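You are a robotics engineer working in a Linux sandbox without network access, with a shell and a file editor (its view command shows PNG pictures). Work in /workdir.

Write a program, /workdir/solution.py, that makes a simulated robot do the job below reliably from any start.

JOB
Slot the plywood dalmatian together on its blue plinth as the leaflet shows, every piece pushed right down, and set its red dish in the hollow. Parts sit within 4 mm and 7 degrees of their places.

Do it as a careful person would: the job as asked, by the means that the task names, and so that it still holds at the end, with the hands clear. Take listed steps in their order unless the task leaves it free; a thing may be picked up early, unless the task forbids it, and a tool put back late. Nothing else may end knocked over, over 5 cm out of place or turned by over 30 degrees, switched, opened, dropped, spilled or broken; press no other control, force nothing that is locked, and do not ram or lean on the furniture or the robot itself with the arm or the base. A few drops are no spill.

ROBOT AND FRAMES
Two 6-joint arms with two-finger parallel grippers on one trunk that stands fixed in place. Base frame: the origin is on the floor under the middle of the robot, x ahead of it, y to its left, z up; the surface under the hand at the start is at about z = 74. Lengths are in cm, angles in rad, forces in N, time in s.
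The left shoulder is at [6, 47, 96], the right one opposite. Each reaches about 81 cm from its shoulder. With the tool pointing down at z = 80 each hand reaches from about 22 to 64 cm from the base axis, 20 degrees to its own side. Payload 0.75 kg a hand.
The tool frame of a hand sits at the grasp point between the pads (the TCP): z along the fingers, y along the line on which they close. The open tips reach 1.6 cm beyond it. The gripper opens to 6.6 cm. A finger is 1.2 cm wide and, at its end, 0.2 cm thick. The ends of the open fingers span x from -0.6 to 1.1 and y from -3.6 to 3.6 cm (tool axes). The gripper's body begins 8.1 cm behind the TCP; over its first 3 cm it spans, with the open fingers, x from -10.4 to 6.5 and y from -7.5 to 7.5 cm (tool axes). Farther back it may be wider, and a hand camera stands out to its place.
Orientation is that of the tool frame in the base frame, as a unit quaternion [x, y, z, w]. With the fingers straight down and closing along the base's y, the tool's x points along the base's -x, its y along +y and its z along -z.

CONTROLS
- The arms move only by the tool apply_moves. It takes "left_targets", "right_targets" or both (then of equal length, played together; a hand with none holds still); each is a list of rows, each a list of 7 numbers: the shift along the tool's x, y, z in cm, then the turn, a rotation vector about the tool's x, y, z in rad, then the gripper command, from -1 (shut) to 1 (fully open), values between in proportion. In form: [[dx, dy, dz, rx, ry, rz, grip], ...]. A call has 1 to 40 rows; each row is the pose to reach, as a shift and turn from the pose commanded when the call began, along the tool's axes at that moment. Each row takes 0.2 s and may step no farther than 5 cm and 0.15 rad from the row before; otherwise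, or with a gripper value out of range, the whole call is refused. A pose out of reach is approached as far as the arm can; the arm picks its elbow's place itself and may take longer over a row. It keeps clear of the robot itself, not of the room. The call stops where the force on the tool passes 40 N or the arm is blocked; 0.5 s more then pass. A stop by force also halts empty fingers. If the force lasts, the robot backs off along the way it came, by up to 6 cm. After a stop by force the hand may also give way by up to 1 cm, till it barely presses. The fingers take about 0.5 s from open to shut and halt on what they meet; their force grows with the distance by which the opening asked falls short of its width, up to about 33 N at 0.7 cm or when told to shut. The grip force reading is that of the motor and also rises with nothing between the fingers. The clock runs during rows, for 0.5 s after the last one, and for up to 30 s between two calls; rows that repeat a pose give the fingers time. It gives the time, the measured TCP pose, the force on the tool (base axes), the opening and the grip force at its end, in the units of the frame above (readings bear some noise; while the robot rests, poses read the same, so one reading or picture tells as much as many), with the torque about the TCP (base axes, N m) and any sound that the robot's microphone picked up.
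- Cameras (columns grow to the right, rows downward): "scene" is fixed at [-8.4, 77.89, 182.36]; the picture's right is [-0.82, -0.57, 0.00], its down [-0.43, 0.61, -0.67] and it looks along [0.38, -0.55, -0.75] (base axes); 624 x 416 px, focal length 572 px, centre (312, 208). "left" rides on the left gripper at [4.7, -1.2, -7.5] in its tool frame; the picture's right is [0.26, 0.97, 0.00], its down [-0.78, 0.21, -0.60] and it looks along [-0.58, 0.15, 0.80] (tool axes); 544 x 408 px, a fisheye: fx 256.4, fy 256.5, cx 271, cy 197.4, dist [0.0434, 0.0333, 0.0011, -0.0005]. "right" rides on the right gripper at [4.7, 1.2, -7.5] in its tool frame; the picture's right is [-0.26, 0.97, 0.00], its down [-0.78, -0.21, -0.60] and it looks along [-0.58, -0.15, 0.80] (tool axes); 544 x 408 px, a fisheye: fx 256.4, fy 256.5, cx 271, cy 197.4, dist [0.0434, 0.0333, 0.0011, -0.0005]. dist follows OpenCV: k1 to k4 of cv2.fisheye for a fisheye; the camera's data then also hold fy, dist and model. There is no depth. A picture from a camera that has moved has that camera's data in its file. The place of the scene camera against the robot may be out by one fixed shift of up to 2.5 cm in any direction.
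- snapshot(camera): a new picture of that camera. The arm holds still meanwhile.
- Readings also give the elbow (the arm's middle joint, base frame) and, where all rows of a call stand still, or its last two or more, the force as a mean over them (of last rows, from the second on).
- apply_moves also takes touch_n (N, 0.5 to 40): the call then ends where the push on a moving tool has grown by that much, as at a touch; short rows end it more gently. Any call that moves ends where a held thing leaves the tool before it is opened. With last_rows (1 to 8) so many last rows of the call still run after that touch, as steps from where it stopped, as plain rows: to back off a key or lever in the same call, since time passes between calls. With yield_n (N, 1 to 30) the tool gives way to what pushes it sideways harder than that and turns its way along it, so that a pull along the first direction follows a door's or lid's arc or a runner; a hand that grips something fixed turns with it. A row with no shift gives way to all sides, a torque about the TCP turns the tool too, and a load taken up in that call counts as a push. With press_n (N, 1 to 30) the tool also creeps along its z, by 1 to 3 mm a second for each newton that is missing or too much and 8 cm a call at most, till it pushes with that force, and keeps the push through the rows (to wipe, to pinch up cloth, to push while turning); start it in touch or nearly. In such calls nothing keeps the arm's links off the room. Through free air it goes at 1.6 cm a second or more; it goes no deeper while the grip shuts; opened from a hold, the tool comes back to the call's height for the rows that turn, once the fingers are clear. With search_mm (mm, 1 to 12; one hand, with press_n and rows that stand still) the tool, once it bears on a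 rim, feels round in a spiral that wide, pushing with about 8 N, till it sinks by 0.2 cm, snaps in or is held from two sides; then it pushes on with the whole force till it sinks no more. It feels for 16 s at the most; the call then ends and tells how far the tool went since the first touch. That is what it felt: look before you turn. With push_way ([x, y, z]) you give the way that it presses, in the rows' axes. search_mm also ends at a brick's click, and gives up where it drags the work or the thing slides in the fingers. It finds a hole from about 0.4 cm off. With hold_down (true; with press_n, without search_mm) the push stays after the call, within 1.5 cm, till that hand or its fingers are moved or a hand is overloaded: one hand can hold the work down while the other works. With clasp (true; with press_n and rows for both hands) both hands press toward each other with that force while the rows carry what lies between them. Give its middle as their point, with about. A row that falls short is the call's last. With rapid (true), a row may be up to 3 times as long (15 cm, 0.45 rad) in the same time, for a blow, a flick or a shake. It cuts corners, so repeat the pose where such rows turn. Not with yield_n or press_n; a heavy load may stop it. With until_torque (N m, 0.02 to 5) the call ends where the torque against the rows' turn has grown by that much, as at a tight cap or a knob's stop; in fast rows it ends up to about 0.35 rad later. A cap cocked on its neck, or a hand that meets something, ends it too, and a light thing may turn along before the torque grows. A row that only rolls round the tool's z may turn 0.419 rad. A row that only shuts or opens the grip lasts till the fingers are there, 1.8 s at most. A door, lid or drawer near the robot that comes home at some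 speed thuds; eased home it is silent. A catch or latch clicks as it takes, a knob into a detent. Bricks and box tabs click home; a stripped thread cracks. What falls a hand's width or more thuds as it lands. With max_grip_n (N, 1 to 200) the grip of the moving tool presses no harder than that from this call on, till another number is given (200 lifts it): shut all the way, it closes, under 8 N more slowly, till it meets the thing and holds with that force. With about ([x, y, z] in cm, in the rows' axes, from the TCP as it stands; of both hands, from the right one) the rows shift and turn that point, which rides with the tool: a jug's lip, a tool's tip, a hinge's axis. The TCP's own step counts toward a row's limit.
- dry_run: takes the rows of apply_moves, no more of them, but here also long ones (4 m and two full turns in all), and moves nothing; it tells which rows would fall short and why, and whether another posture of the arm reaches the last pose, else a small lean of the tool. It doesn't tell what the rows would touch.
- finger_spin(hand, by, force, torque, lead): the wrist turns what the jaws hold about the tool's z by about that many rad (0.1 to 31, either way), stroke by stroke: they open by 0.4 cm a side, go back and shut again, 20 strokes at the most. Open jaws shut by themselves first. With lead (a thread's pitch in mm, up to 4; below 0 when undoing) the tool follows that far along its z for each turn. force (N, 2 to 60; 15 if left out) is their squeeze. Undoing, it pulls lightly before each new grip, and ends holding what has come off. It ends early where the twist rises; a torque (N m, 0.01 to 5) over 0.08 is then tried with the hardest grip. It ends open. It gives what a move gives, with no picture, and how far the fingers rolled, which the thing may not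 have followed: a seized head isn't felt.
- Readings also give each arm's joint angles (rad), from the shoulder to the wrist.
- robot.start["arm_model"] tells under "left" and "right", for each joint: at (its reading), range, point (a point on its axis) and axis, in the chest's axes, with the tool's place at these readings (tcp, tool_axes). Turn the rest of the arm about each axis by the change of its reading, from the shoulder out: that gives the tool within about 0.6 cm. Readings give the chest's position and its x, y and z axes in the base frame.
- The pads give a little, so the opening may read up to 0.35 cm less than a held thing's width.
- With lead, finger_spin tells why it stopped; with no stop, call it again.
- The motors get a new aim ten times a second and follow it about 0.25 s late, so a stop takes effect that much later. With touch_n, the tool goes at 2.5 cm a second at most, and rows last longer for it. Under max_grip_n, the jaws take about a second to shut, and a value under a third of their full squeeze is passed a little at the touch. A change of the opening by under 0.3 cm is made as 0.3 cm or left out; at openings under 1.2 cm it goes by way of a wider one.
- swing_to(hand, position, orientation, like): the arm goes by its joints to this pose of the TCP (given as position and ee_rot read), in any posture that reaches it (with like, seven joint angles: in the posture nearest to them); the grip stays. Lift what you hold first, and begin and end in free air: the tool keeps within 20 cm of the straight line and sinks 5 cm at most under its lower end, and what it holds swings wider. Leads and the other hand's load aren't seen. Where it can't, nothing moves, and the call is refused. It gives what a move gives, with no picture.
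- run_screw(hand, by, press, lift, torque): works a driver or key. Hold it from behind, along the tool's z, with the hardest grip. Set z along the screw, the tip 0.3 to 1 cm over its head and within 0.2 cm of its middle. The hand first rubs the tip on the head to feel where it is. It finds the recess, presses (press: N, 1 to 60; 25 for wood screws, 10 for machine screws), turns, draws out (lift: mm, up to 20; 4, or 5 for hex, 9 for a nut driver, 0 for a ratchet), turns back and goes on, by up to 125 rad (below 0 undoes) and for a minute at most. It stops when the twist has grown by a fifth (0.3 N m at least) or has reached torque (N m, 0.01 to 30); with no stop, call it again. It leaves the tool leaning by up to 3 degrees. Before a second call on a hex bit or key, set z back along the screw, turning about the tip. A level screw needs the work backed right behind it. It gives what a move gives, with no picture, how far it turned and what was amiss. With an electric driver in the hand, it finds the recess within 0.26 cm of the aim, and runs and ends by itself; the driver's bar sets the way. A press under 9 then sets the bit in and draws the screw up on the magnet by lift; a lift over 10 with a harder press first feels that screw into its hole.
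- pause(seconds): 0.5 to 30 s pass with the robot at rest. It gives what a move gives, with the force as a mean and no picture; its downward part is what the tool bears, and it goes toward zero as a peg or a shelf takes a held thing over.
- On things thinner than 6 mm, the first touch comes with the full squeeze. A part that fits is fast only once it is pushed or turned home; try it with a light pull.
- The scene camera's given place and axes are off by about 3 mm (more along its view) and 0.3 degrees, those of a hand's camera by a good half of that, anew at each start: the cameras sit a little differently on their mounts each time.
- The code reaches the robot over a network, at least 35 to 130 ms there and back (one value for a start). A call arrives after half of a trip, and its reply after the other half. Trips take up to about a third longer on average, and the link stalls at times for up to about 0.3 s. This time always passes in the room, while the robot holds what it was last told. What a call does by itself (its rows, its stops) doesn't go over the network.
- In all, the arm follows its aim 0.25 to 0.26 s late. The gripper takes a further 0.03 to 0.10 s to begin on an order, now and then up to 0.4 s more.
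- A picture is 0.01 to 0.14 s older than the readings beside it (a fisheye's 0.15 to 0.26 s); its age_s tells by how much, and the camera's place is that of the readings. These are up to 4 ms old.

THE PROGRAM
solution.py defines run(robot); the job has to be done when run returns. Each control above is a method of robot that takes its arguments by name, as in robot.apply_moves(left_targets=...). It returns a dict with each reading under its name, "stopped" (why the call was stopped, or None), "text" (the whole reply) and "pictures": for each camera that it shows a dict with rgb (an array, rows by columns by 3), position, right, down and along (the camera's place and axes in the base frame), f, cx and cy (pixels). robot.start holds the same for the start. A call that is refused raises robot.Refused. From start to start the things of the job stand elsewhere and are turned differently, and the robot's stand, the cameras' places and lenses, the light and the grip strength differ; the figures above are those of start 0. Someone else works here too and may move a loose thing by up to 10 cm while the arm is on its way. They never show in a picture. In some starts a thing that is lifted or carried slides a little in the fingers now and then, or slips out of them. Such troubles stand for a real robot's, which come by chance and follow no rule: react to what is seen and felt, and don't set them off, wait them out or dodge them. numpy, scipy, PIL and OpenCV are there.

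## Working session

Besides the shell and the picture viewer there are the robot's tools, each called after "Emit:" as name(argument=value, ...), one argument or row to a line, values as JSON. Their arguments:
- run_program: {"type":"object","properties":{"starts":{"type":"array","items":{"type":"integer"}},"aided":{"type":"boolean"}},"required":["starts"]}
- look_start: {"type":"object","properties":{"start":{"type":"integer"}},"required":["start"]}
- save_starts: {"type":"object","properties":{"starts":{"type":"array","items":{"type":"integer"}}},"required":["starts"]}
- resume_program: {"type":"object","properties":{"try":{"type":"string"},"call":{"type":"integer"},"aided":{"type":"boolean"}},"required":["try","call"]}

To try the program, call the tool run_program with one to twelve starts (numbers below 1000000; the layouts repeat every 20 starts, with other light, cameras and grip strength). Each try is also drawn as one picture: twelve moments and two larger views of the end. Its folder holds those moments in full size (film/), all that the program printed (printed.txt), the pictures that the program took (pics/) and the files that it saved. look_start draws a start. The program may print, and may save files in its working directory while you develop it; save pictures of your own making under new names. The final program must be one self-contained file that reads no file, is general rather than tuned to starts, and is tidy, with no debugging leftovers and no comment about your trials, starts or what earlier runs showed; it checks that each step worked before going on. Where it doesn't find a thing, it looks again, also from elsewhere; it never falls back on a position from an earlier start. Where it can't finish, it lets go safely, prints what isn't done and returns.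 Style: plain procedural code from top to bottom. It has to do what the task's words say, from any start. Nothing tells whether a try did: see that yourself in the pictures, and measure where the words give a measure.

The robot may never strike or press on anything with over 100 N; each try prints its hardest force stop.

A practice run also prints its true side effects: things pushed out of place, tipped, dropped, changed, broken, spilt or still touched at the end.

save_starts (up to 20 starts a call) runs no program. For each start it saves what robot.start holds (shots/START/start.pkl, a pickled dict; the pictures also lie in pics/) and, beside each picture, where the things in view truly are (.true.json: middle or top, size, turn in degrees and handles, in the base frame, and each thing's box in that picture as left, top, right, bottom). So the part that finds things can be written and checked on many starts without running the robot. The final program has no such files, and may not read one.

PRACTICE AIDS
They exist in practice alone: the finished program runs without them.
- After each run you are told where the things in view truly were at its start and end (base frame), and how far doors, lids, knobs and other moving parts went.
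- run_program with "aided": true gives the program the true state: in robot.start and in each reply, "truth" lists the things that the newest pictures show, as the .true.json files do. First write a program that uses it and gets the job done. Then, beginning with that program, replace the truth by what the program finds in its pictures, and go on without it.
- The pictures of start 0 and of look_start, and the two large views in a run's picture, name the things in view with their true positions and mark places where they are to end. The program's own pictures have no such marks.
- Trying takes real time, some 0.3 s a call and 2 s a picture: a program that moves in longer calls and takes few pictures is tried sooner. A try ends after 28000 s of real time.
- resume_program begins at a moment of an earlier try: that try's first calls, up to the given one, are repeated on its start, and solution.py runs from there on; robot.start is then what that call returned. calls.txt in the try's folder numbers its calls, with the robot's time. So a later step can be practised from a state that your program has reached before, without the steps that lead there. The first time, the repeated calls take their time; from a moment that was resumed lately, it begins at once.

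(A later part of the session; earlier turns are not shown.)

View /tmp/x.png

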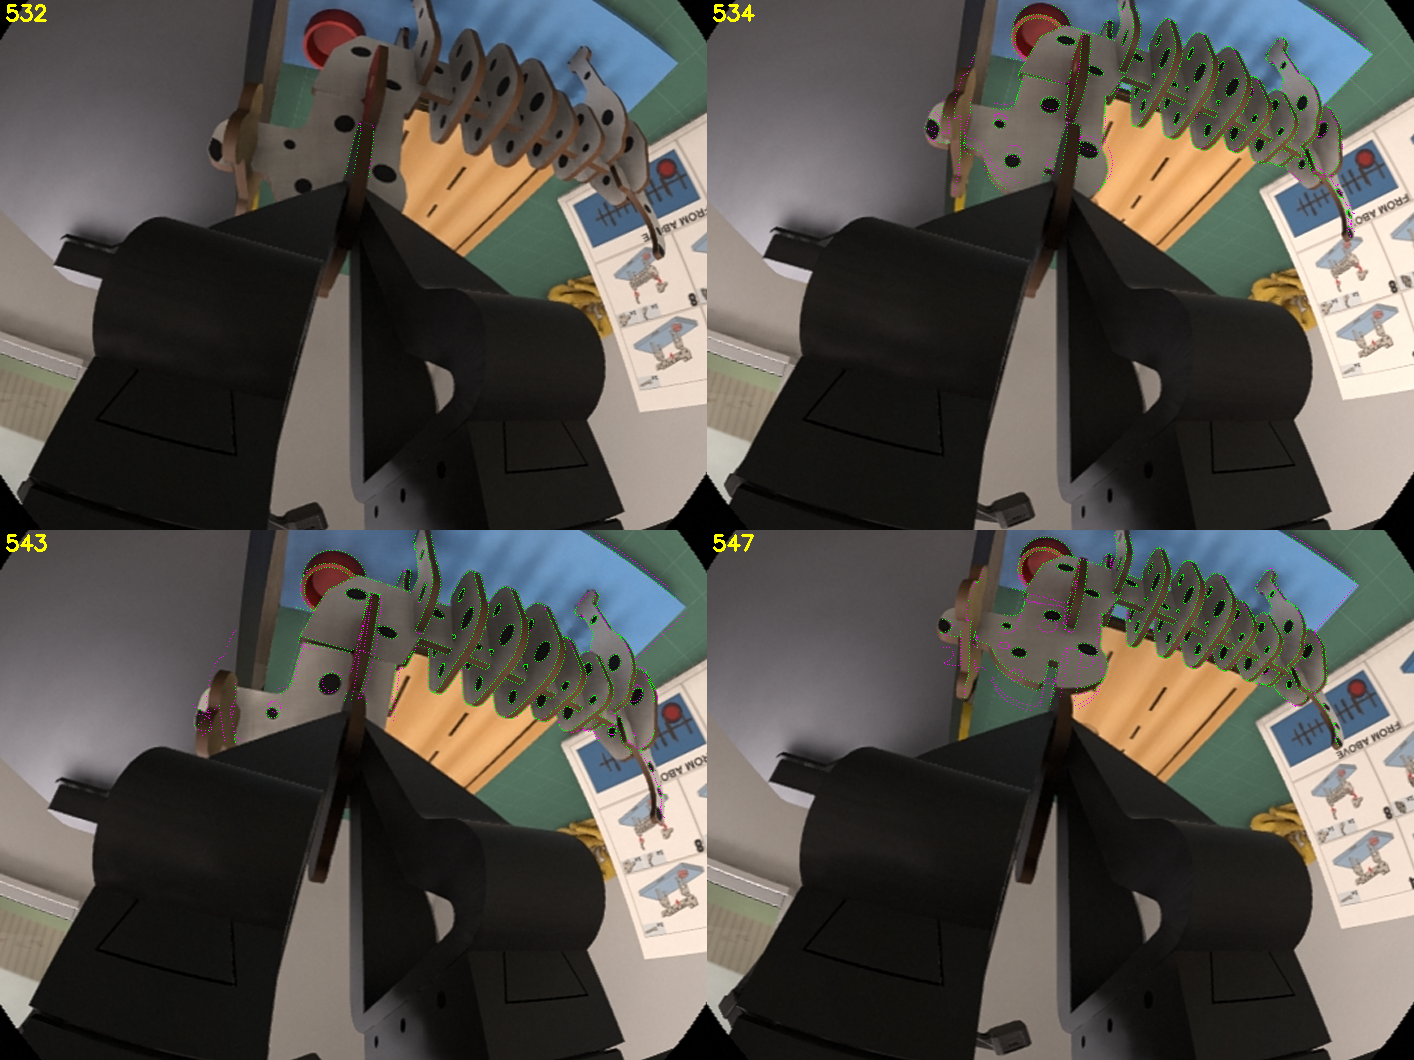

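```bash
cd /workdir; cat > /tmp/miss.py <<'EOF'
import glob,re,sys,collections
tot=collections.Counter(); ms=collections.defaultdict(list)
for run in sys.argv[1:]:
  for f in sorted(glob.glob(f'runs/{run}_start*/debug.txt')):
    name=None; prev=[]
    for l in open(f):
        if l.startswith('====='):
            name=re.match(r'===== ([a-z ]+?)( [abc])? (\(|None)',l).group(1); tot[name]+=1
        if l.startswith('MISS') or l.startswith('BESIDE') or 'RECEIVER' in l or 'CANNOT' in l:
            ms[name].append((f.split('/')[1],l.strip(),[p for p in prev if p.startswith(('down','settled'))][-4:]))
        prev=(prev+[l.strip()])[-30:]
for n in tot:
    print('##',n,tot[n],len(ms[n]))
    for r,l,p in ms[n]: print('  ',r,l,' | '.join(re.sub(r' +',' ',x) for x in p)[:230])
EOF
python3 /tmp/miss.py 023 026
```

```text
## dish 25 1
   023_start3 MISS 0.89 settled 0.95 [[ 0.02 -0.04 0.99 0.01 -0.06 0.99 0.04 -0.07 0.99 0.04 -0.04 1. ]] 76 | down 0.47 [[ 0.1 -0.12 0.52 0.1 -0.12 0.53 0.1 -0.12 0.52 0.1 -0.12 0.51]] [-0.6, -0.7, 2.8] | down 0.00 [[-0.05 0.04 0.29 -0.05 0.03 0.28 -0.05
## front legs 24 9
   023_start3 MISS 1.05 settled 1.50 [[ 0.01 0.09 1.37 -0.02 0.09 1.35]] 106 | down 0.75 [[-0.17 -0.12 1.03 -0.2 -0.12 1.04]] [-0.5, 0.3, 4.7] | down 0.14 [[-0.25 -0.36 0.97 -0.27 -0.36 1. ]] [-0.5, -0.6, 11.3] | down 0.00 [[-0.26 -0.56 0.97 -0.29 -0.56 
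   023_start6 BESIDE down 0.00 [[-0.07 -0.05 0.15 -0.06 -0.04 0.14 -0.06 -0.03 0.13 -0.07 -0.03 0.14]] [-2.0, -4.3, 2.3] | settled 1.50 [[ 0.06 -0.01 1.34 0.05 -0.01 1.33]] 126 | down 0.75 [[ 0. 0.05 0.82 -0.03 0.05 0.83]] [-3.2, 2.5, 0.9] | down 0.00
   023_start9 MISS 1.31 down 0.47 [[-0.01 0.12 0.52 -0. 0.11 0.52 0. 0.12 0.53 -0. 0.13 0.54]] [-3.5, -6.3, 3.2] | down 0.00 [[-0.02 0.1 0.47 -0.02 0.12 0.47 -0.04 0.11 0.5 -0.03 0.1 0.5 ]] [-1.1, -1.0, 8.0] | settled 1.50 [[-0.04 0.03 1.42 -0.03 0.03 1.
   023_start9 MISS 1.35 settled 1.50 [[-0.04 0.03 1.42 -0.03 0.03 1.43]] 125 | down 0.75 [[ 0.11 -0.01 1.31 0.12 -0.01 1.31]] [-0.6, 3.4, 8.9] | settled 1.66 [[0.09 0. 1.62 0.1 0. 1.62]] 130 | down 0.83 [[ 0.08 -0.2 1.35 0.09 -0.2 1.33]] [0.0, 3.3, 9.0]
   023_start9 MISS 1.22 down 0.83 [[ 0.08 -0.2 1.35 0.09 -0.2 1.33]] [0.0, 3.3, 9.0] | settled 1.70 [[0.05 0.06 1.7 0.05 0.06 1.72]] 135 | down 1.13 [[ 0.09 -0. 1.22 0.09 -0. 1.24]] [-0.6, -0.2, 2.9] | down 0.57 [[ 0.32 -0.08 1.22 0.31 -0.08 1.2 ]] [-0.5
   023_start9 BESIDE down 0.57 [[ 0.32 -0.08 1.22 0.31 -0.08 1.2 ]] [-0.5, 2.3, 12.9] | settled 1.57 [[-0.06 -0.08 1.52 -0.07 -0.08 1.49]] 139 | down 0.78 [[-0.12 0.01 0.75 -0.13 0.01 0.75]] [-0.5, 0.3, 2.2] | down 0.00 [[-0. -0.08 0.53 0. -0.08 0.51]
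   023_start9 MISS 0.76 down 0.00 [[-0. -0.08 0.53 0. -0.08 0.51]] [-2.1, 5.7, 9.0] | settled 1.50 [[ 0.01 -0.01 1.42 0.01 -0.01 1.49]] 149 | down 0.75 [[-0.01 -0.09 0.89 0. -0.09 0.89]] [0.6, -1.6, 2.3] | down 0.00 [[ 0.21 -0.17 0.67 0.21 -0.17 0.64]] [
   023_start9 MISS 0.72 down 0.00 [[ 0.21 -0.17 0.67 0.21 -0.17 0.64]] [-1.3, 2.1, 9.5] | settled 1.50 [[0.01 0.02 1.37 0.02 0.02 1.41]] 155 | down 0.75 [[-0.03 -0.07 0.78 -0.02 -0.07 0.81]] [1.2, -1.7, 1.6] | down 0.00 [[ 0.22 -0.15 0.72 0.23 -0.15 0.7 
   026_start16 MISS 1.02 settled 1.50 [[0.01 0.15 1.27 0. 0.15 1.27]] 179 | down 0.75 [[-0.2 0.1 1.25 -0.21 0.1 1.24]] [-1.5, 4.4, 0.5] | down 0.35 [[-0.32 0.06 1.04 -0.35 0.06 1.03]] [-0.2, -1.8, 4.9] | down 0.14 [[-0.34 -0.11 1.02 -0.36 -0.11 1. ]] [-0.
## hind legs 24 3
   023_start12 MISS 0.92 down 0.00 [[-0.02 0.09 0.2 -0.04 0.09 0.22]] [1.6, -1.1, 2.2] | settled 1.50 [[ 0.1 -0.12 1.59 0.12 -0.12 1.57]] 210 | down 0.75 [[ 0.26 -0.04 0.91 0.3 -0.04 0.9 ]] [-1.3, -0.4, 2.6] | down 0.00 [[0.45 0.34 0.83 0.49 0.34 0.92]] [
   023_start4 MISS 1.36 down 0.75 [[ 0.06 -0.15 0.93 0.07 -0.15 0.95]] [-0.6, -1.5, 3.2] | down 0.00 [[ 0.04 -0.18 0.23 0.06 -0.18 0.26]] [0.0, 0.8, 6.1] | settled 1.50 [[-0.1 0.09 1.4 -0.1 0.09 1.43]] 171 | down 0.75 [[ 0.03 -0.03 1.35 0.03 -0.03 1.36]]
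   023_start4 MISS 1.21 down 0.75 [[ 0.03 -0.03 1.35 0.03 -0.03 1.36]] [-1.9, 2.9, 8.4] | settled 1.71 [[0.05 0.07 1.5 0.05 0.07 1.53]] 176 | down 1.14 [[0.02 0. 1.33 0.03 0. 1.35]] [1.4, 0.5, 5.3] | down 0.57 [[ 0.11 -0.13 1.21 0.09 -0.13 1.2 ]] [0.8, 1
## backbone 24 24
   023_start1 MISS 1.49 down 2.30 [[ 0.17 -0.08 2.21 0.17 -0.05 2.33]] [0.7, 1.1, 1.3] | settled 2.30 [[0.01 0.05 2.38 0.01 0.06 2.37]] 185 | down 1.53 [[0.06 0.08 1.61 0.06 0.15 1.64]] [0.6, 0.3, 3.1] | down 0.77 [[-0.04 0.22 1.05 -0.05 0.22 1.49]] [-1.
   023_start1 MISS 0.90 down 0.78 [[0.08 0.29 1.06 0.08 0.22 1.39]] [-0.9, -1.4, 4.7] | down 0.49 [[-0.38 0.19 0.74 -0.38 0.16 1.06]] [-2.9, -2.8, 5.5] | down 0.16 [[-0.49 0.46 0.7 -0.49 0.37 0.9 ]] [-5.5, -8.5, 6.3] | down 0.00 [[-0.52 0.45 0.6 -0.53 0.
   023_start1 MISS 1.16 settled 2.35 [[0.12 0.04 2.45 0.12 0.05 2.44]] 207 | down 1.57 [[ 0.15 -0.06 1.65 0.15 0.05 1.69]] [0.5, 1.8, 3.7] | down 0.78 [[0.06 0.13 1.06 0.06 0.19 1.24]] [-1.6, -2.9, 2.8] | down 0.34 [[-0.13 0.29 0.81 -0.14 0.24 1.16]] [-2
   023_start1 MISS 0.94 down 1.57 [[ 0.08 -0.14 1.59 0.08 -0.09 1.63]] [0.7, 0.5, 1.3] | down 0.78 [[-0.06 0.1 1.1 -0.07 0.05 1.32]] [-1.4, -2.5, 4.6] | down 0.42 [[-0.45 0.17 0.76 -0.45 0.1 0.95]] [-7.5, -9.1, 6.8] | down 0.00 [[-0.45 0.31 0.75 -0.45 0.
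   023_start1 MISS 1.94 down 0.00 [[-0.45 0.31 0.75 -0.45 0.24 0.94]] [-7.8, -10.7, 9.8] | settled 2.35 [[0.06 0.06 2.23 0.06 0.02 2.19]] 228 | down 1.57 [[0.1 0.06 1.78 0.1 0.07 1.86]] [0.9, 3.3, 5.0] | down 0.96 [[0.14 0.07 1.73 0.14 0.17 1.94]] [-0.5,
   023_start2 MISS 1.92 down 2.92 [[0.08 0.06 2.9 0.08 0.05 2.96]] [0.5, 1.8, 2.2] | down 2.30 [[0.05 0.03 2.39 0.05 0.07 2.45]] [0.7, 1.6, 1.9] | settled 2.30 [[ 0. -0.07 2.4 0. -0.09 2.44]] 207 | down 1.53 [[ 0.35 -0.06 1.77 0.35 -0.05 1.92]] [3.5, 6.3
   023_start2 MISS 1.92 down 1.57 [[0.14 0.02 1.8 0.14 0.08 1.88]] [1.8, 1.3, 4.6] | down 0.98 [[ 0.3 -0. 1.76 0.27 0.11 0.97]] [-0.3, -2.1, 4.1] | down 0.78 [[ 0.16 0.02 1.95 0.11 -0.09 0.83]] [5.4, 8.7, 2.8] | down 0.78 [[ 0.24 0. 1.92 0.2 -0. 0.86]] [
   023_start4 MISS 1.89 down 2.30 [[ 0.08 -0.02 2.41 0.08 -0.06 2.43]] [0.6, 1.4, 1.9] | settled 2.30 [[-0. 0.06 2.28 -0. 0.03 2.28]] 216 | down 1.53 [[0.06 0.11 1.89 0.06 0.06 1.96]] [1.9, 1.8, 3.1] | down 1.06 [[0.05 0.16 1.61 0.04 0.12 1.89]] [1.0, 2.
   023_start4 MISS 2.07 down 1.53 [[0.06 0.11 1.89 0.06 0.06 1.96]] [1.9, 1.8, 3.1] | down 1.06 [[0.05 0.16 1.61 0.04 0.12 1.89]] [1.0, 2.4, 6.4] | settled 2.35 [[0.04 0.08 2.55 0.04 0.09 2.58]] 224 | down 1.57 [[0.04 0.14 2. 0.04 0.01 2.07]] [3.3, 4.2, 
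   023_start4 MISS 1.92 down 1.57 [[0.04 0.14 2. 0.04 0.01 2.07]] [3.3, 4.2, 8.8] | settled 2.42 [[-0.02 0.06 2.54 -0.02 -0.01 2.58]] 230 | down 1.61 [[0.07 0.13 1.84 0.07 0.08 1.95]] [0.8, 0.7, 3.1] | down 1.05 [[0.14 0.11 1.72 0.14 0.11 1.92]] [2.6, 4.
   023_start4 MISS 1.97 down 1.05 [[0.14 0.11 1.72 0.14 0.11 1.92]] [2.6, 4.4, 10.5] | settled 2.35 [[-0.04 -0.03 2.19 -0.04 -0.05 2.17]] 238 | down 1.57 [[-0.02 0.05 1.98 -0.02 0.08 1.92]] [-1.8, -3.8, 3.6] | down 1.08 [[0.23 0.16 1.93 0.23 0.17 1.97]] 
   023_start5 MISS 3.34 settled 4.15 [[-0.02 0.01 4.25 -0.02 0.08 4.25]] 189 | down 3.53 [[-0.03 -0.03 3.5 -0.03 0.07 3.51]] [0.6, 1.0, 1.0] | down 2.92 [[0.2 0.07 3.08 0.2 0.16 3.38]] [0.8, 0.4, 4.4] | down 2.48 [[-0.02 -0.01 2.45 -0.05 0.07 3.34]] [-2.
   023_start5 MISS 1.53 down 2.30 [[-0.18 -0.07 2.22 -0.18 -0.1 2.17]] [-3.0, -2.1, 1.2] | settled 2.30 [[-0. -0.05 2.31 -0. -0.08 2.29]] 205 | down 1.53 [[0.09 0.09 1.71 0.09 0.09 1.77]] [-0.3, -0.3, 4.4] | down 0.77 [[ 0.36 -0.04 1.53 0.35 0.04 1.15]] 
   023_start5 MISS 1.97 down 0.77 [[ 0.36 -0.04 1.53 0.35 0.04 1.15]] [-0.3, -1.6, 6.6] | settled 2.35 [[0.02 0.07 2.53 0.02 0.08 2.42]] 211 | down 1.57 [[0.15 0.07 1.82 0.15 0.07 1.96]] [0.4, 0.4, 3.7] | down 1.06 [[0.29 0.15 1.66 0.28 0.19 1.97]] [0.8,
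   023_start8 MISS 0.73 settled 2.30 [[-0.1 0.04 2.16 -0.1 0.05 2.1 ]] 159 | down 1.53 [[0.17 0.02 1.66 0.17 0.05 1.69]] [0.4, -0.8, 2.2] | down 0.77 [[ 0.24 -0. 0.94 0.24 0.07 1.02]] [0.7, 0.7, 1.7] | down 0.00 [[ 0.24 -0. 0.57 0.24 -0.01 0.73]] [0.3, -
   026_start12 MISS 1.72 down 1.53 [[-0.14 0.06 1.86 -0.14 0.01 1.81]] [-1.9, -0.9, 3.0] | down 0.96 [[-0.02 0.02 1.71 -0.03 -0.04 1.31]] [0.3, 0.2, 3.1] | down 0.77 [[0.1 0.15 1.27 0.1 0.07 1.07]] [-4.7, -6.0, 5.0] | down 0.37 [[0.02 0.21 1.72 0. 0.14 0.
   026_start12 MISS 1.55 down 0.37 [[0.02 0.21 1.72 0. 0.14 0.99]] [-7.7, -8.6, 10.8] | settled 2.35 [[-0.04 0.01 2.55 -0.04 0.07 2.55]] 257 | down 1.57 [[-0.09 0.14 1.67 -0.09 0.1 1.61]] [-1.0, -1.2, 1.0] | down 0.78 [[-0.4 0.19 1.49 -0.4 0.11 1.55]] [0.
   026_start13 MISS 1.94 down 2.30 [[-0.06 0.07 2.48 -0.06 0.12 2.42]] [1.3, 0.9, 1.4] | settled 2.30 [[-0.08 0.02 2.48 -0.08 0.08 2.43]] 219 | down 1.53 [[0.12 0. 1.89 0.12 0.09 1.88]] [-1.3, -2.9, 3.7] | down 0.99 [[0.41 0.07 1.91 0.41 0.17 1.94]] [0.1,
   026_start13 MISS 1.91 down 1.53 [[0.12 0. 1.89 0.12 0.09 1.88]] [-1.3, -2.9, 3.7] | down 0.99 [[0.41 0.07 1.91 0.41 0.17 1.94]] [0.1, -1.0, 9.6] | settled 2.35 [[-0.02 -0.09 2.18 -0.02 -0. 2.18]] 226 | down 1.57 [[ 0. 0.05 1.91 0. -0.01 1.9 ]] [-0.9, -
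   026_start13 MISS 1.90 down 1.57 [[ 0. 0.05 1.91 0. -0.01 1.9 ]] [-0.9, -2.8, 5.8] | settled 2.35 [[-0.06 -0.01 2.23 -0.06 0.05 2.19]] 231 | down 1.57 [[0.06 0.08 1.9 0.06 0.1 1.93]] [0.8, 0.0, 3.3] | down 1.03 [[0.3 0.1 1.86 0.3 0.12 1.9 ]] [0.2, -0.3,
   026_start14 MISS 2.11 down 2.30 [[0.04 0. 2.3 0.04 0.03 2.32]] [0.4, 1.2, 1.5] | settled 2.30 [[ 0.05 -0.05 2.39 0.05 -0.15 2.41]] 179 | down 1.53 [[0.14 0.07 1.98 0.11 0.09 1.2 ]] [-1.5, -3.0, 3.8] | down 1.08 [[ 0.23 0.08 2.11 0.2 -0.03 1.19]] [3.6, 
   026_start15 MISS 3.17 down 3.53 [[-0.07 0.05 3.59 -0.07 0.08 3.64]] [-0.1, 1.8, 1.2] | down 2.92 [[0.06 0.04 3.24 0.05 0.05 3.55]] [-0.9, -1.1, 2.6] | down 2.65 [[-0.12 0.02 2.84 -0.13 0.01 3.31]] [-3.5, -5.6, 1.0] | down 2.41 [[-0.05 0. 2.72 -0.06 0.0
   026_start17 MISS 2.06 down 2.30 [[-0.02 -0.08 2.3 -0.02 -0.09 2.27]] [0.0, 1.3, 1.8] | settled 2.30 [[-0.05 0.01 2.18 -0.05 0.03 2.24]] 259 | down 1.53 [[0.21 0.1 1.92 0.21 0.07 2.03]] [-4.2, -5.3, 4.8] | down 1.13 [[0.47 0.06 1.88 0.46 0.07 2.06]] [0.
   026_start17 MISS 1.77 settled 2.41 [[-0.08 -0.12 2.26 -0.08 -0.09 2.16]] 267 | down 1.61 [[ 0.02 -0.17 1.89 0.02 -0.16 2.01]] [-0.4, 1.6, 2.0] | down 1.11 [[ 0.15 -0.18 1.77 0.15 -0.2 1.82]] [0.8, -1.0, 5.6] | down 0.80 [[ 0.27 -0.22 1.75 0.27 -0.24 1.
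## large rib 69 3
   023_start0 MISS 3.10 down 3.98 [[-0.15 -0.07 3.82]] [0.3, -1.7, 1.2] | down 3.30 [[-0.2 -0.06 3.31]] [-0.7, -0.8, 2.3] | settled 3.30 [[-0.03 0.1 3.4 ]] 216 | down 2.80 [[-0.02 0.25 3.1 ]] [2.9, -1.6, 6.9]
   023_start5 MISS 2.89 settled 3.30 [[-0.02 -0.05 3.49]] 314 | down 2.80 [[ 0.01 -0.06 3.11]] [0.9, -1.5, 2.2] | down 2.21 [[ 0.06 -0.24 2.91]] [-0.1, -0.3, 6.6] | down 2.30 [[-0.05 -0.19 2.89]] [0.0, -1.6, 6.8]
   023_start7 MISS 0.71 settled 2.30 [[-0.01 0.03 2.45]] 302 | down 1.53 [[-0.02 0.08 1.69]] [0.5, -0.3, 1.1] | down 0.77 [[-0.03 0.09 0.89]] [-0.3, -1.3, 1.9] | down 0.00 [[ 0.01 -0.2 0.71]] [-1.1, 1.1, 5.8]
## small rib 46 28
   023_start0 MISS 1.87 down 2.30 [[0.14 0.11 2.22]] [-1.0, 0.4, 1.2] | settled 2.30 [[-0.04 0.1 2.26]] 313 | down 1.53 [[-0.12 0.17 1.85]] [-0.7, -0.2, 3.2] | down 0.95 [[-0.22 0.47 1.87]] [-0.7, 3.8, 10.7]
   023_start0 MISS 2.12 down 1.53 [[-0.12 0.17 1.85]] [-0.7, -0.2, 3.2] | down 0.95 [[-0.22 0.47 1.87]] [-0.7, 3.8, 10.7] | settled 2.35 [[ 0.06 -0.03 2.31]] 319 | down 1.57 [[0.11 0.23 2.12]] [-0.8, 3.3, 6.0]
   023_start0 MISS 1.85 down 1.57 [[0.11 0.23 2.12]] [-0.8, 3.3, 6.0] | settled 2.47 [[0.08 0.02 2.44]] 324 | down 1.65 [[0.01 0.1 1.8 ]] [0.6, -1.6, 4.7] | down 0.82 [[-0.11 0.46 1.85]] [-1.0, 2.1, 9.4]
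   023_start0 MISS 2.16 down 1.65 [[0.01 0.1 1.8 ]] [0.6, -1.6, 4.7] | down 0.82 [[-0.11 0.46 1.85]] [-1.0, 2.1, 9.4] | settled 2.35 [[0. 0.05 2.43]] 330 | down 1.57 [[-0.01 0.31 2.16]] [-0.9, 1.6, 7.1]
   023_start4 MISS 1.79 down 2.30 [[ 0.02 -0.03 2.35]] [1.2, -2.9, 1.0] | settled 2.30 [[-0.01 -0.02 2.36]] 402 | down 1.53 [[ 0.05 -0.1 1.91]] [0.1, -1.0, 2.7] | down 1.01 [[ 0.18 -0.19 1.79]] [-0.8, 1.9, 6.0]
   023_start5 MISS 0.92 settled 2.30 [[-0.04 -0.02 2.42]] 380 | down 1.53 [[-0.06 0.02 1.6 ]] [1.0, -1.9, 2.1] | down 0.77 [[-0.04 -0.01 0.88]] [0.6, -1.1, 4.4] | down 0.00 [[ 0.02 -0.28 0.92]] [-0.2, 1.7, 10.0]
   023_start5 MISS 0.93 settled 2.35 [[-0.05 0.06 2.08]] 386 | down 1.57 [[-0. 0.02 1.69]] [1.3, -1.3, 2.6] | down 0.78 [[ 0.01 -0.05 0.94]] [-0.1, -1.0, 2.6] | down 0.00 [[ 0.06 -0.33 0.93]] [0.1, -0.6, 8.8]
   023_start5 MISS 2.02 down 0.00 [[ 0.06 -0.33 0.93]] [0.1, -0.6, 8.8] | settled 2.35 [[0.01 0.03 2.29]] 394 | down 1.57 [[ 0.12 -0.04 1.96]] [0.7, -1.9, 3.8] | down 1.06 [[ 0.27 -0.34 2.02]] [1.6, -0.5, 9.3]
   023_start5 MISS 2.01 down 1.06 [[ 0.27 -0.34 2.02]] [1.6, -0.5, 9.3] | settled 2.37 [[0.03 0.05 2.2 ]] 400 | down 1.58 [[ 0.09 -0.1 1.96]] [1.7, -1.4, 3.1] | down 1.06 [[ 0.11 -0.36 2.01]] [0.7, -1.4, 9.1]
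   023_start5 MISS 0.92 settled 2.36 [[-0.03 -0.04 2.47]] 407 | down 1.57 [[-0.08 -0.03 1.64]] [0.5, -1.1, 2.7] | down 0.79 [[-0.02 -0. 0.95]] [1.0, -1.8, 2.0] | down 0.00 [[ 0.16 -0.31 0.92]] [0.2, -0.7, 8.7]
   023_start5 MISS 1.93 down 0.00 [[ 0.16 -0.31 0.92]] [0.2, -0.7, 8.7] | settled 2.35 [[0.01 0.06 2.47]] 413 | down 1.57 [[ 0.09 -0.15 1.88]] [0.7, -3.0, 5.5] | down 0.98 [[ 0.12 -0.36 1.93]] [-0.3, -0.5, 8.2]
   023_start5 MISS 0.86 down 0.98 [[-0.03 -0.06 1.3 ]] [0.3, -0.2, 2.5] | down 0.78 [[-0.03 -0.03 1.05]] [0.1, -0.9, 1.9] | down 0.15 [[-0.05 -0.24 0.89]] [0.2, -1.1, 4.9] | down 0.00 [[ 0.14 -0.35 0.86]] [0.3, -2.4, 8.4]
   023_start5 MISS 2.18 down 0.15 [[-0.05 -0.24 0.89]] [0.2, -1.1, 4.9] | down 0.00 [[ 0.14 -0.35 0.86]] [0.3, -2.4, 8.4] | settled 2.35 [[ 0.09 -0.03 2.49]] 431 | down 1.57 [[ 0.26 -0.32 2.18]] [2.4, -1.5, 8.5]
   023_start5 MISS 2.20 down 1.57 [[ 0.26 -0.32 2.18]] [2.4, -1.5, 8.5] | settled 2.53 [[ 0.11 -0.03 2.58]] 436 | down 1.69 [[ 0.17 -0.1 2.12]] [1.2, -1.4, 4.6] | down 1.22 [[ 0.15 -0.32 2.2 ]] [1.5, -0.5, 9.8]
   023_start5 MISS 1.87 settled 2.55 [[-0.07 0.04 2.41]] 443 | down 1.70 [[-0.01 -0.08 2.04]] [0.4, -0.3, 1.7] | down 1.14 [[-0.08 -0.21 1.86]] [-0.8, -1.4, 5.4] | down 0.85 [[ 0.02 -0.36 1.87]] [2.1, -2.2, 10.7]
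   023_start5 MISS 0.70 down 1.11 [[ 0.05 -0.05 1.59]] [0.9, -1.2, 0.8] | down 0.78 [[ 0.1 -0.05 1.2 ]] [-0.1, -0.9, 1.8] | down 0.30 [[ 0.02 -0.29 0.95]] [0.0, -0.4, 2.3] | down 0.00 [[ 0.04 -0.13 0.7 ]] [0.3, -0.3, 6.3]
   023_start5 MISS 2.07 down 0.00 [[ 0.04 -0.13 0.7 ]] [0.3, -0.3, 6.3] | settled 2.35 [[-0. 0. 2.61]] 460 | down 1.57 [[ 0.07 -0.16 2.23]] [1.0, 0.5, 4.2] | down 1.33 [[ 0.08 -0.21 2.07]] [0.8, 0.6, 6.0]
   023_start5 MISS 0.82 settled 2.30 [[-0.04 -0.06 2.34]] 474 | down 1.53 [[0.02 0.06 1.48]] [-0.4, 0.2, 2.1] | down 0.77 [[ 0.11 -0.01 0.8 ]] [-0.9, -0.7, 3.4] | down 0.00 [[ 0.11 -0.27 0.82]] [-2.1, 1.8, 8.4]
   023_start5 MISS 0.83 settled 2.35 [[0.03 0.03 2.26]] 479 | down 1.57 [[0.06 0.06 1.61]] [0.4, 0.1, 3.0] | down 0.78 [[ 0.09 -0.03 0.8 ]] [0.3, 1.6, 3.1] | down 0.00 [[ 0.14 -0.29 0.83]] [0.4, -0.4, 10.5]
   023_start5 MISS 0.86 settled 2.35 [[0.09 0.02 2.37]] 484 | down 1.57 [[0.16 0.06 1.66]] [1.3, -0.7, 2.6] | down 0.78 [[0.17 0.01 0.84]] [0.5, -0.2, 3.0] | down 0.00 [[ 0.2 -0.28 0.86]] [-0.3, 1.3, 8.4]
   023_start5 MISS 0.76 settled 2.35 [[ 0.03 -0.02 2.4 ]] 490 | down 1.57 [[0.01 0. 1.6 ]] [0.0, -2.2, 1.8] | down 0.78 [[ 0.03 -0. 0.81]] [-0.7, -2.3, 2.4] | down 0.00 [[ 0.06 -0.19 0.76]] [-4.1, 5.4, 8.2]
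   023_start5 MISS 2.68 down 0.78 [[ 0.03 -0. 0.81]] [-0.7, -2.3, 2.4] | down 0.00 [[ 0.06 -0.19 0.76]] [-4.1, 5.4, 8.2] | settled 2.35 [[ 0.04 -0.1 2.61]] 496 | down 1.57 [[ 0.15 -0.45 2.68]] [0.1, -0.2, 10.4]
   023_start5 MISS 0.79 settled 2.30 [[0.03 0.06 2.17]] 504 | down 1.53 [[0.08 0.06 1.47]] [-0.2, 0.3, 1.5] | down 0.77 [[-0.01 -0.04 0.78]] [0.6, -0.6, 2.8] | down 0.00 [[ 0. -0.28 0.79]] [0.3, -0.1, 8.8]
   023_start5 MISS 0.72 settled 2.35 [[-0.01 0.03 2.35]] 511 | down 1.57 [[ 0.05 -0.01 1.6 ]] [0.5, -1.3, 3.5] | down 0.78 [[0.01 0.02 0.75]] [0.8, -1.9, 2.1] | down 0.00 [[ 0.03 -0.23 0.72]] [-1.6, 3.2, 7.7]
   023_start5 MISS 0.74 settled 2.35 [[-0.04 0.11 2.35]] 516 | down 1.57 [[-0.02 0.03 1.54]] [-0.8, -1.2, 1.7] | down 0.78 [[ 0.01 -0.03 0.79]] [0.8, -2.4, 3.3] | down 0.00 [[ 0.07 -0.17 0.74]] [-4.2, 2.6, 8.3]
   023_start5 MISS 0.83 settled 2.35 [[-0.09 -0.01 2.38]] 523 | down 1.57 [[-0.12 0.02 1.64]] [0.1, -0.7, 3.4] | down 0.78 [[-0.07 -0.03 0.88]] [0.3, -1.3, 2.3] | down 0.00 [[-0.04 -0.22 0.83]] [-1.2, 1.0, 9.1]
   023_start5 MISS 0.70 settled 2.35 [[0.01 0.01 2.27]] 529 | down 1.57 [[ 0.01 -0.04 1.67]] [0.3, -1.4, 1.8] | down 0.78 [[ 0.03 -0.05 0.84]] [1.1, -1.6, 2.1] | down 0.00 [[ 0.02 -0.23 0.7 ]] [1.7, -1.7, 8.8]
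   023_start5 MISS 0.72 settled 2.35 [[-0.04 -0.02 2.37]] 536 | down 1.57 [[-0.06 -0.07 1.65]] [2.1, -0.6, 2.1] | down 0.78 [[-0.16 -0.08 0.83]] [1.4, -1.1, 2.8] | down 0.00 [[-0.08 -0.3 0.72]] [-0.7, -0.4, 7.5]
## collar 23 1
   026_start15 MISS 1.28 down 1.70 [[ 0.29 -0.12 1.86]] [0.8, 0.6, 2.1] | settled 1.70 [[0.06 0. 1.84]] 414 | down 0.85 [[0.15 0.16 1.27]] [-1.2, 0.2, 4.4] | down 0.37 [[0.34 0.39 1.28]] [-0.4, 0.4, 10.4]
## rump 23 4
   023_start1 MISS 1.63 settled 2.10 [[ 0.04 -0.06 2.09]] 450 | down 1.40 [[ 0. -0.19 1.69]] [1.9, -1.6, 3.8] | down 0.79 [[ 0.29 -0.31 1.6 ]] [3.1, -4.2, 8.5] | down 0.70 [[ 0.16 -0.23 1.63]] [0.3, 1.1, 9.0]
   023_start4 MISS 1.75 down 2.10 [[0.05 0.28 1.82]] [-3.1, 2.4, 1.4] | settled 2.10 [[-0.02 0.03 2.07]] 468 | down 1.40 [[ 0.04 -0.09 1.84]] [-1.3, 0.5, 4.5] | down 0.94 [[ 0.39 -0.18 1.75]] [3.7, -1.7, 9.6]
   026_start13 MISS 1.16 settled 2.10 [[-0.01 0.01 2.22]] 482 | down 1.40 [[ 0.01 -0.06 1.46]] [1.9, -1.5, 2.1] | down 0.70 [[ 0.24 -0.26 1.3 ]] [0.4, -0.6, 4.2] | down 0.40 [[ 0.51 -0.23 1.16]] [0.9, -0.8, 6.1]
   026_start5 MISS 1.19 settled 2.10 [[0.14 0. 1.99]] 346 | down 1.40 [[0.19 0. 1.51]] [2.2, -1.4, 3.0] | down 0.70 [[ 0.23 -0.11 1.23]] [1.7, -0.6, 4.6] | down 0.33 [[ 0.25 -0.29 1.19]] [2.3, 0.1, 6.4]
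## tail 23 2
   023_start7 MISS 2.00 settled 2.70 [[-0.04 0.07 2.66]] 455 | down 2.12 [[-0.08 0.14 2.23]] [1.6, 1.5, 1.9] | down 1.55 [[0.06 0.29 2.09]] [-0.6, -0.2, 3.4] | down 1.19 [[0.24 0.37 2. ]] [1.1, 1.3, 5.1]
   026_start17 MISS 0.79 down 1.55 [[-0.19 0.13 1.06]] [-2.2, -5.0, 2.2] | settled 1.55 [[-0.06 -0.04 1.07]] 506 | down 0.78 [[0.18 0.09 0.93]] [4.6, 9.0, 5.3] | down 0.00 [[ 0.4 -0.01 0.79]] [4.1, 9.9, 6.3]
## head 23 2
   023_start1 MISS 1.15 down 2.33 [[ 0.01 -0.02 2.44]] [0.6, 0.5, 1.7] | down 1.70 [[-0. -0.03 1.68]] [0.8, 0.3, 1.3] | settled 1.70 [[-0.01 -0.05 1.69]] 506 | down 0.85 [[-0.02 0.05 1.15]] [0.2, 1.0, 6.0]
   026_start13 MISS 0.95 settled 1.70 [[-0.06 0.04 1.84]] 549 | down 0.85 [[-0.01 0.02 1.11]] [-1.1, 0.8, 3.6] | down 0.21 [[0.16 0.27 0.97]] [-0.6, 2.4, 12.3] | down 0.00 [[0.3 0.38 0.95]] [-0.5, 2.6, 12.4]
## bone 24 3
   026_start14 MISS 0.54 settled 1.50 [[ 0.08 -0.05 1.37]] 529 | down 0.95 [[ 0.05 -0.07 0.91]] [1.4, 0.9, 1.8] | settled 0.95 [[ 0.01 -0.08 0.95]] 531 | down 0.15 [[ 0.09 -0.02 0.08]] [0.6, -0.1, 2.5]
   026_start29 RECEIVER AMISS #456 down 0.95 [[0.08 0.03 0.91]] [0.8, 1.6, 2.5] | settled 0.95 [[0.02 0.01 0.94]] 452 | down 0.15 [[-0.13 0.17 0.42]] [0.1, 0.0, 4.0] | down -0.15 [[-0.38 0.32 0.23]] [-0.6, 2.1, 5.4]
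   026_start29 BESIDE down 0.95 [[0.08 0.03 0.91]] [0.8, 1.6, 2.5] | settled 0.95 [[0.02 0.01 0.94]] 452 | down 0.15 [[-0.13 0.17 0.42]] [0.1, 0.0, 4.0] | down -0.15 [[-0.38 0.32 0.23]] [-0.6, 2.1, 5.4]
## ears 22 4
   026_start18 MISS 0.96 settled 1.88 [[-0.02 0.02 1.94]] 529 | down 1.25 [[-0.03 0.14 1.15]] [-0.2, -0.7, 2.8] | down 0.63 [[ 0.07 -0.19 1.04]] [-1.0, -0.2, 5.4] | down 0.14 [[ 0.13 -0.32 0.96]] [-1.5, 0.0, 7.0]
   026_start18 RECEIVER AMISS #543 settled 1.93 [[-0.13 -0.09 2.21]] 539 | down 1.29 [[-0.08 -0.14 1.48]] [-0.7, -2.1, 6.5] | down 0.64 [[-0.08 0.11 0.52]] [-0.4, -1.5, 5.9] | down 0.00 [[-0.1 0.05 0.1 ]] [-0.8, -1.8, 7.2]
   026_start18 BESIDE settled 1.93 [[-0.13 -0.09 2.21]] 539 | down 1.29 [[-0.08 -0.14 1.48]] [-0.7, -2.1, 6.5] | down 0.64 [[-0.08 0.11 0.52]] [-0.4, -1.5, 5.9] | down 0.00 [[-0.1 0.05 0.1 ]] [-0.8, -1.8, 7.2]
   026_start19 MISS 1.41 down 1.88 [[0.07 0.01 1.88]] [-0.1, 0.2, 1.1] | settled 1.88 [[ 0. -0.02 1.85]] 623 | down 1.25 [[-0.03 -0.12 1.49]] [1.3, -1.2, 3.3] | down 0.63 [[-0.02 -0.49 1.41]] [1.4, -5.2, 9.3]
```

```bash
cd /workdir; cat dev/p6_plan.py
```

```text
# ---------------------------------------------------------------- reach and room

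JOINT_RANGE = np.array([(-3, 3), (-1.7, 1.7), (0, 2.8), (-2.8, 2.8), (0.25, 2.15), (-2.9, 2.9)])
HAND_BOXES = [((2.8, -3.5, -11), (7.0, 3.5, -6.8)), ((-10.4, -7.5, -11.1), (6.5, 7.5, -8.1)),
              ((-5, -5, -25), (5, 5, -11))]
FINGER_BOXES = [((-0.25, -0.55, 0.9), (1.05, 0.55, 1.7)), ((-0.7, -1, -0.3), (1.35, 1, 0.9)),
                ((-1.3, -1.55, -1.7), (1.7, 1.55, -0.3)), ((-1.8, -2.1, -3.2), (2.1, 2.1, -1.7)),
                ((-2.8, -3.6, -8.1), (2.8, 3.6, -3.2))]
FOREARM_RADIUS = 4.5
OUT_OF_REACH = 300
CORNERS = np.array([(x, y, z) for x in (0, 1) for y in (0, 1) for z in (0, 1)])


def raised(T, cm):
    return pose((0, 0, cm)) @ T


def spare_reach(hand, T):
    """How much farther the arm could stretch at this pose, or these poses; negative if a joint can't do it."""
    q = joints_to(hand, T)
    spare = spare_room(hand, T @ inv(nudge(WORLD['x'][BLOCK[hand]][6:])))
    return np.where(((q > JOINT_RANGE[:, 0]) & (q < JOINT_RANGE[:, 1])).all(-1), spare, np.minimum(spare, 0) - 5)


def outer_points(kind):
    shape = SHAPES[kind]
    if kind in ('plinth', 'rack'):
        u, v = np.meshgrid(*np.linspace(shape['low'], shape['high'], 16).T[:2])
        return np.c_[u.ravel(), v.ravel(), np.full(u.size, shape['high'][2])]
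    line = along_outline(shape['outline'], 0.8)[0]
    return np.c_[line, np.full(len(line), 1.2 if kind == 'dish' else 0)]


OUTER_POINTS = {kind: outer_points(kind) for kind in SHAPES}


def cloud_of(placed):
    """Points on these (name, pose) pairs."""
    return np.concatenate([apply(T, OUTER_POINTS[kind_of(name)]) for name, T in placed] + [[(0, 0, -999)]])


def cloud_now():
    return cloud_of([(name, pose_of(name)) for name in things()])


def finger_boxes(opening):
    return [(np.add(low, (0, -opening / 2, 0)), np.add(high, (0, opening / 2, 0))) for low, high in FINGER_BOXES]


def distance(T, boxes, cloud):
    """The least distance from these boxes, given in the frame T, to the points."""
    low, high = np.array(boxes, float).transpose(1, 0, 2)
    points = apply(inv(T), cloud)[:, None]
    beyond = np.maximum(low - points, points - high)
    return (np.linalg.norm(np.maximum(beyond, 0), axis=2) + np.minimum(beyond.max(2), 0)).min()


def off_leaflet(points):
    return 0.9 * (WORLD['back'] - points[..., 0]) + 0.43 * (points[..., 2] - TABLE_Z)


def room(T, boxes, cloud):
    """The least distance from these boxes, given in the frame T, to the points, the table and the leaflet."""
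    corners = apply(T, np.concatenate([low + CORNERS * np.subtract(high, low) for low, high in boxes]))
    return min(distance(T, boxes, cloud), corners[:, 2].min() - TABLE_Z, off_leaflet(corners).min())


def arm_room(hand, T, cloud, boxes=()):
    """The room round the forearm, the hand's body and these further boxes, were the tool at T."""
    elbow, wrist = chain(hand, joints_for(hand, T))[1][2:4]
    along = np.clip((cloud - elbow) @ (wrist - elbow) / FOREARM ** 2, 0, 1)
    forearm = np.linalg.norm(cloud - elbow - along[:, None] * (wrist - elbow), axis=1).min() - FOREARM_RADIUS
    return min(forearm, room(T, HAND_BOXES + list(boxes), cloud))


def room_now(hand, T, cloud):
    """The room round the arm and what it holds, were the tool at T."""
    least = arm_room(hand, T, cloud, finger_boxes(max(ARMS[hand]['opening'], ARMS[hand]['grip'])))
    for name in pieces_on(hand):
        shape = SHAPES[kind_of(name)]
        least = min(least, room(T @ PIECES[name]['pose'], [(shape['low'], shape['high'])], cloud))
    return least


def shadowed(cloud):
    """The points and others straight below them: what a hand that comes from above has to keep clear of."""
    return np.concatenate([cloud - (0, 0, depth) for depth in np.arange(0, 22, 2)])


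def within_reach(hand, T):
    """The pose, drawn level toward the shoulder as far as the arm needs."""
    T = T.copy()
    for _ in range(60):
        if spare_stretch(hand, T) > 0.7:
            break
        T[:2, 3] -= 0.5 * unit(wrist_of(hand, T)[:2])
    return T


def leaned_in(hand, T):
    """The pose, leaned about the fingertips toward the shoulder by the few degrees that the arm may need."""
    tip = pose(apply(T, FINGERTIP))
    for _ in range(6):
        if min(spare_reach(hand, T), spare_reach(hand, raised(T, 4))) > 0.8:
            break
        axis = np.cross(unit(wrist_of(hand, T) * (1, 1, 0)), (0, 0, 1))
        T = tip @ nudge(np.r_[0, 0, 0, np.radians(axis)]) @ inv(tip) @ T
    return T


def clear_above(hand, T, cm):
    """The lowest pose, at least this far above T, that the arm reaches with room round the hand."""
    cloud = cloud_now()
    for height in cm + np.arange(12):
        above = within_reach(hand, raised(T, height))
        if arm_room(hand, above, cloud, finger_boxes(ARMS[hand]['grip'])) > -0.3:
            break
    return above


def straight(hand, A, B, step=2.0):
    """Joint readings along the straight line from one true pose of the tool to another."""
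    d = gap(A, B)
    n = int(max(np.linalg.norm(d[:3]) / step, np.linalg.norm(d[3:]) / 0.1)) + 1
    return [joints_to(hand, A @ nudge(d * k / n)) for k in range(1, n + 1)]


def go(robot, hand, T, step=2.0, **options):
    return follow(robot, hand, straight(hand, tool_now(hand), T, step), **options)


def travel(robot, hand, goal):
    """Goes up, across and down to the goal, as low as keeps the hand and its load clear of things."""
    start, cloud = tool_now(hand), cloud_now()
    ends = [(T[:2, 3], room_now(hand, T, cloud)) for T in (start, goal)]
    best = (np.inf, None)
    for height in max(start[2, 3], goal[2, 3]) + np.array([0, 2, 4, 7, 10, 14, 18]):
        A, B = (within_reach(hand, raised(T, height - T[2, 3])) for T in (start, goal))
        a, b = joints_to(hand, A), joints_to(hand, B)
        n = int(max(np.abs(b - a)[:3].max() / 0.06, np.abs(b - a).max() / 0.11)) + 1
        path = straight(hand, start, A) + list(np.linspace(a, b, n + 1)[1:]) + straight(hand, B, goal)
        lack = 0
        for q in path + list(np.add(path[1:], path[:-1]) / 2):
            T = true_tool(hand, q)
            wanted = min([2.5] + [there - 0.3 + 0.6 * np.linalg.norm(T[:2, 3] - at) for at, there in ends])
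            lack += max(wanted - room_now(hand, T, cloud), 0) ** 2
        best = min(best, (lack, path), key=lambda item: item[0])
        if lack < 0.05:
            break
    if best[0] > 1: DEBUG('TIGHT', hand, best[0], [round(float(e[1]), 1) for e in ends], len(LOG))
    arrived = follow(robot, hand, best[1])
    if arrived and np.linalg.norm(gap(goal, tool_now(hand))[:3]) > 1.2:
        go(robot, hand, goal)
    return np.linalg.norm(gap(goal, tool_now(hand))[:3]) < 1.5


def glide(robot, hand, T, points, hop=0.0, **options):
    """A short slow move that brings these points of the tool where they are with the tool at T.

    A slight turn is left as it is. With a hop the tool comes from that far above, so that its joints go on
    without turning back when it is lowered next.
    """
    now, pivot = tool_now(hand), pose(np.mean(points, 0))
    d = gap(now @ pivot, T @ pivot)
    allowed = 0.015 / np.ptp(points, axis=0).max(initial=2)
    d[3:] *= np.clip(1 - allowed / max(np.linalg.norm(d[3:]), 1e-9), 0, 1)
    T = now @ pivot @ nudge(d) @ inv(pivot)
    path = straight(hand, now, raised(T, hop), 0.6 if hop else 0.25)
    return follow(robot, hand, path + (straight(hand, raised(T, hop), T, 0.25) if hop else []), **options)


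def settle(robot, hand, T, points, tolerance, tries=4, **options):
    """Corrects until these points of the tool are within the tolerance of where they are with the tool at T."""
    for attempt in range(tries):
        miss = apply(T, points) - apply(tool_now(hand), points)
        if np.abs(miss * (1, 1, 0.4)).max() < tolerance * (1 + attempt / tries):
            return
        glide(robot, hand, T, points, **options)


# ---------------------------------------------------------------- choosing grips

def grips_for(name):
    """Poses of the tool in the piece's own axes, each with its tilt."""
    if name == 'dish':
        tools = [(leaning((0, 0, 0.35), bearing, tilt), tilt) for bearing in range(0, 360, 20) for tilt in (10, 20, 30)]
    else:
        grips = GRIPS[kind_of(name)]
        grips = grips if name in LENGTHWISE else grips + [(-u, v, -way) for u, v, way in grips]
        tools = [(pose(rotation=UPRIGHT.T) @ leaning((u, 0, v), 90 - 90 * way, tilt), tilt)
                 for u, v, way in grips for tilt in range(5, 55, 5)]
    return [(T @ pose(-FINGERTIP), tilt) for T, tilt in tools]


def lift_clear(name, grip):
    """How far above its grip the hand has to be for the fingertips to clear the piece."""
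    top = 1.2 if name == 'dish' else SHAPES[kind_of(name)]['high'][1]
    tip = apply(grip, FINGERTIP)[2 if name == 'dish' else 1]
    return top - tip + 1.0


def ways_to_place(name):
    """The grips that suit both the rack and the dog so far, each with the piece's seat on the plinth."""
    hand, order = hand_for(name), list(STEPS)
    earlier = order[:order.index(name)]
    on_rack = cloud_of([(other, pose_of(other)) for other in things([hand + ' rack']) if other not in earlier + [name]])
    on_dog = cloud_of([(other, seated(other)) for other in earlier] + [('plinth', np.eye(4))])
    boxes = HAND_BOXES + FINGER_BOXES[3:]
    ways = []
    for grip, tilt in grips_for(name):
        T = pose_of(name) @ grip
        reach = min(spare_reach(hand, T), spare_reach(hand, raised(T, lift_clear(name, grip))))
        free = min(room(T, boxes, on_rack), distance(T, HAND_BOXES, cloud_of([(name, pose_of(name))])))
        if PIECES[name]['on'] == 'table':
            free = min(free, room(T, finger_boxes(FULL_OPENING), shadowed(cloud_now())) + 0.5, 5 - 20 * abs(T[2, 1]))
        for way in range(0, 360, 20) if name == 'dish' else (1,) if name in LENGTHWISE else (1, -1):
            seat = seated(name, way)
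            if free > 0.5 and reach > -1.5 and distance(seat @ grip, boxes, on_dog) > 0.5:
                ways.append({'grip': grip, 'seat': seat, 'tilt': tilt, 'reach': max(reach, 1 + reach / 3)})
    return ways


def strain(name, way, plinth, spare=spare_reach):
    """How hard a way of placing the piece is for the arm, with the plinth at this pose or these poses."""
    reach = way['reach']
    for height in (0, JOINTS[kind_of(name)][1][0] + 1.2):
        reach = np.minimum(reach, spare(hand_for(name), plinth @ raised(way['seat'] @ way['grip'], height)))
    return (12 * np.exp(-np.maximum(reach, 0) / 2) + (OUT_OF_REACH - 20 * np.minimum(reach, 0)) * (reach < 0.5)
            + abs(way['tilt'] - 25) / 10 + 0.4 * max(15 - way['tilt'], 0) + 0.1 * abs(way['grip'][0, 3]))


def best_way(name):
    """The grip and seat that the arm reaches with most ease and room, or None."""
    hand, plinth, best = hand_for(name), board_pose('plinth'), (OUT_OF_REACH, None)
    racks, dog = (cloud_of([(other, pose_of(other)) for other in things(boards) if other != name])
                  for boards in (RACKS, ['plinth']))
    for cost, way in sorted(((strain(name, way, plinth), way) for way in ways_to_place(name)), key=lambda item: item[0]):
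        if cost > best[0]:
            break
        free = min(arm_room(hand, plinth @ way['seat'] @ way['grip'], racks),
                   arm_room(hand, pose_of(name) @ way['grip'], shadowed(dog)))
        if free > 0.3:
            best = min(best, (cost + 4 * max(2.5 - free, 0), way), key=lambda item: item[0])
    return best[1]
```

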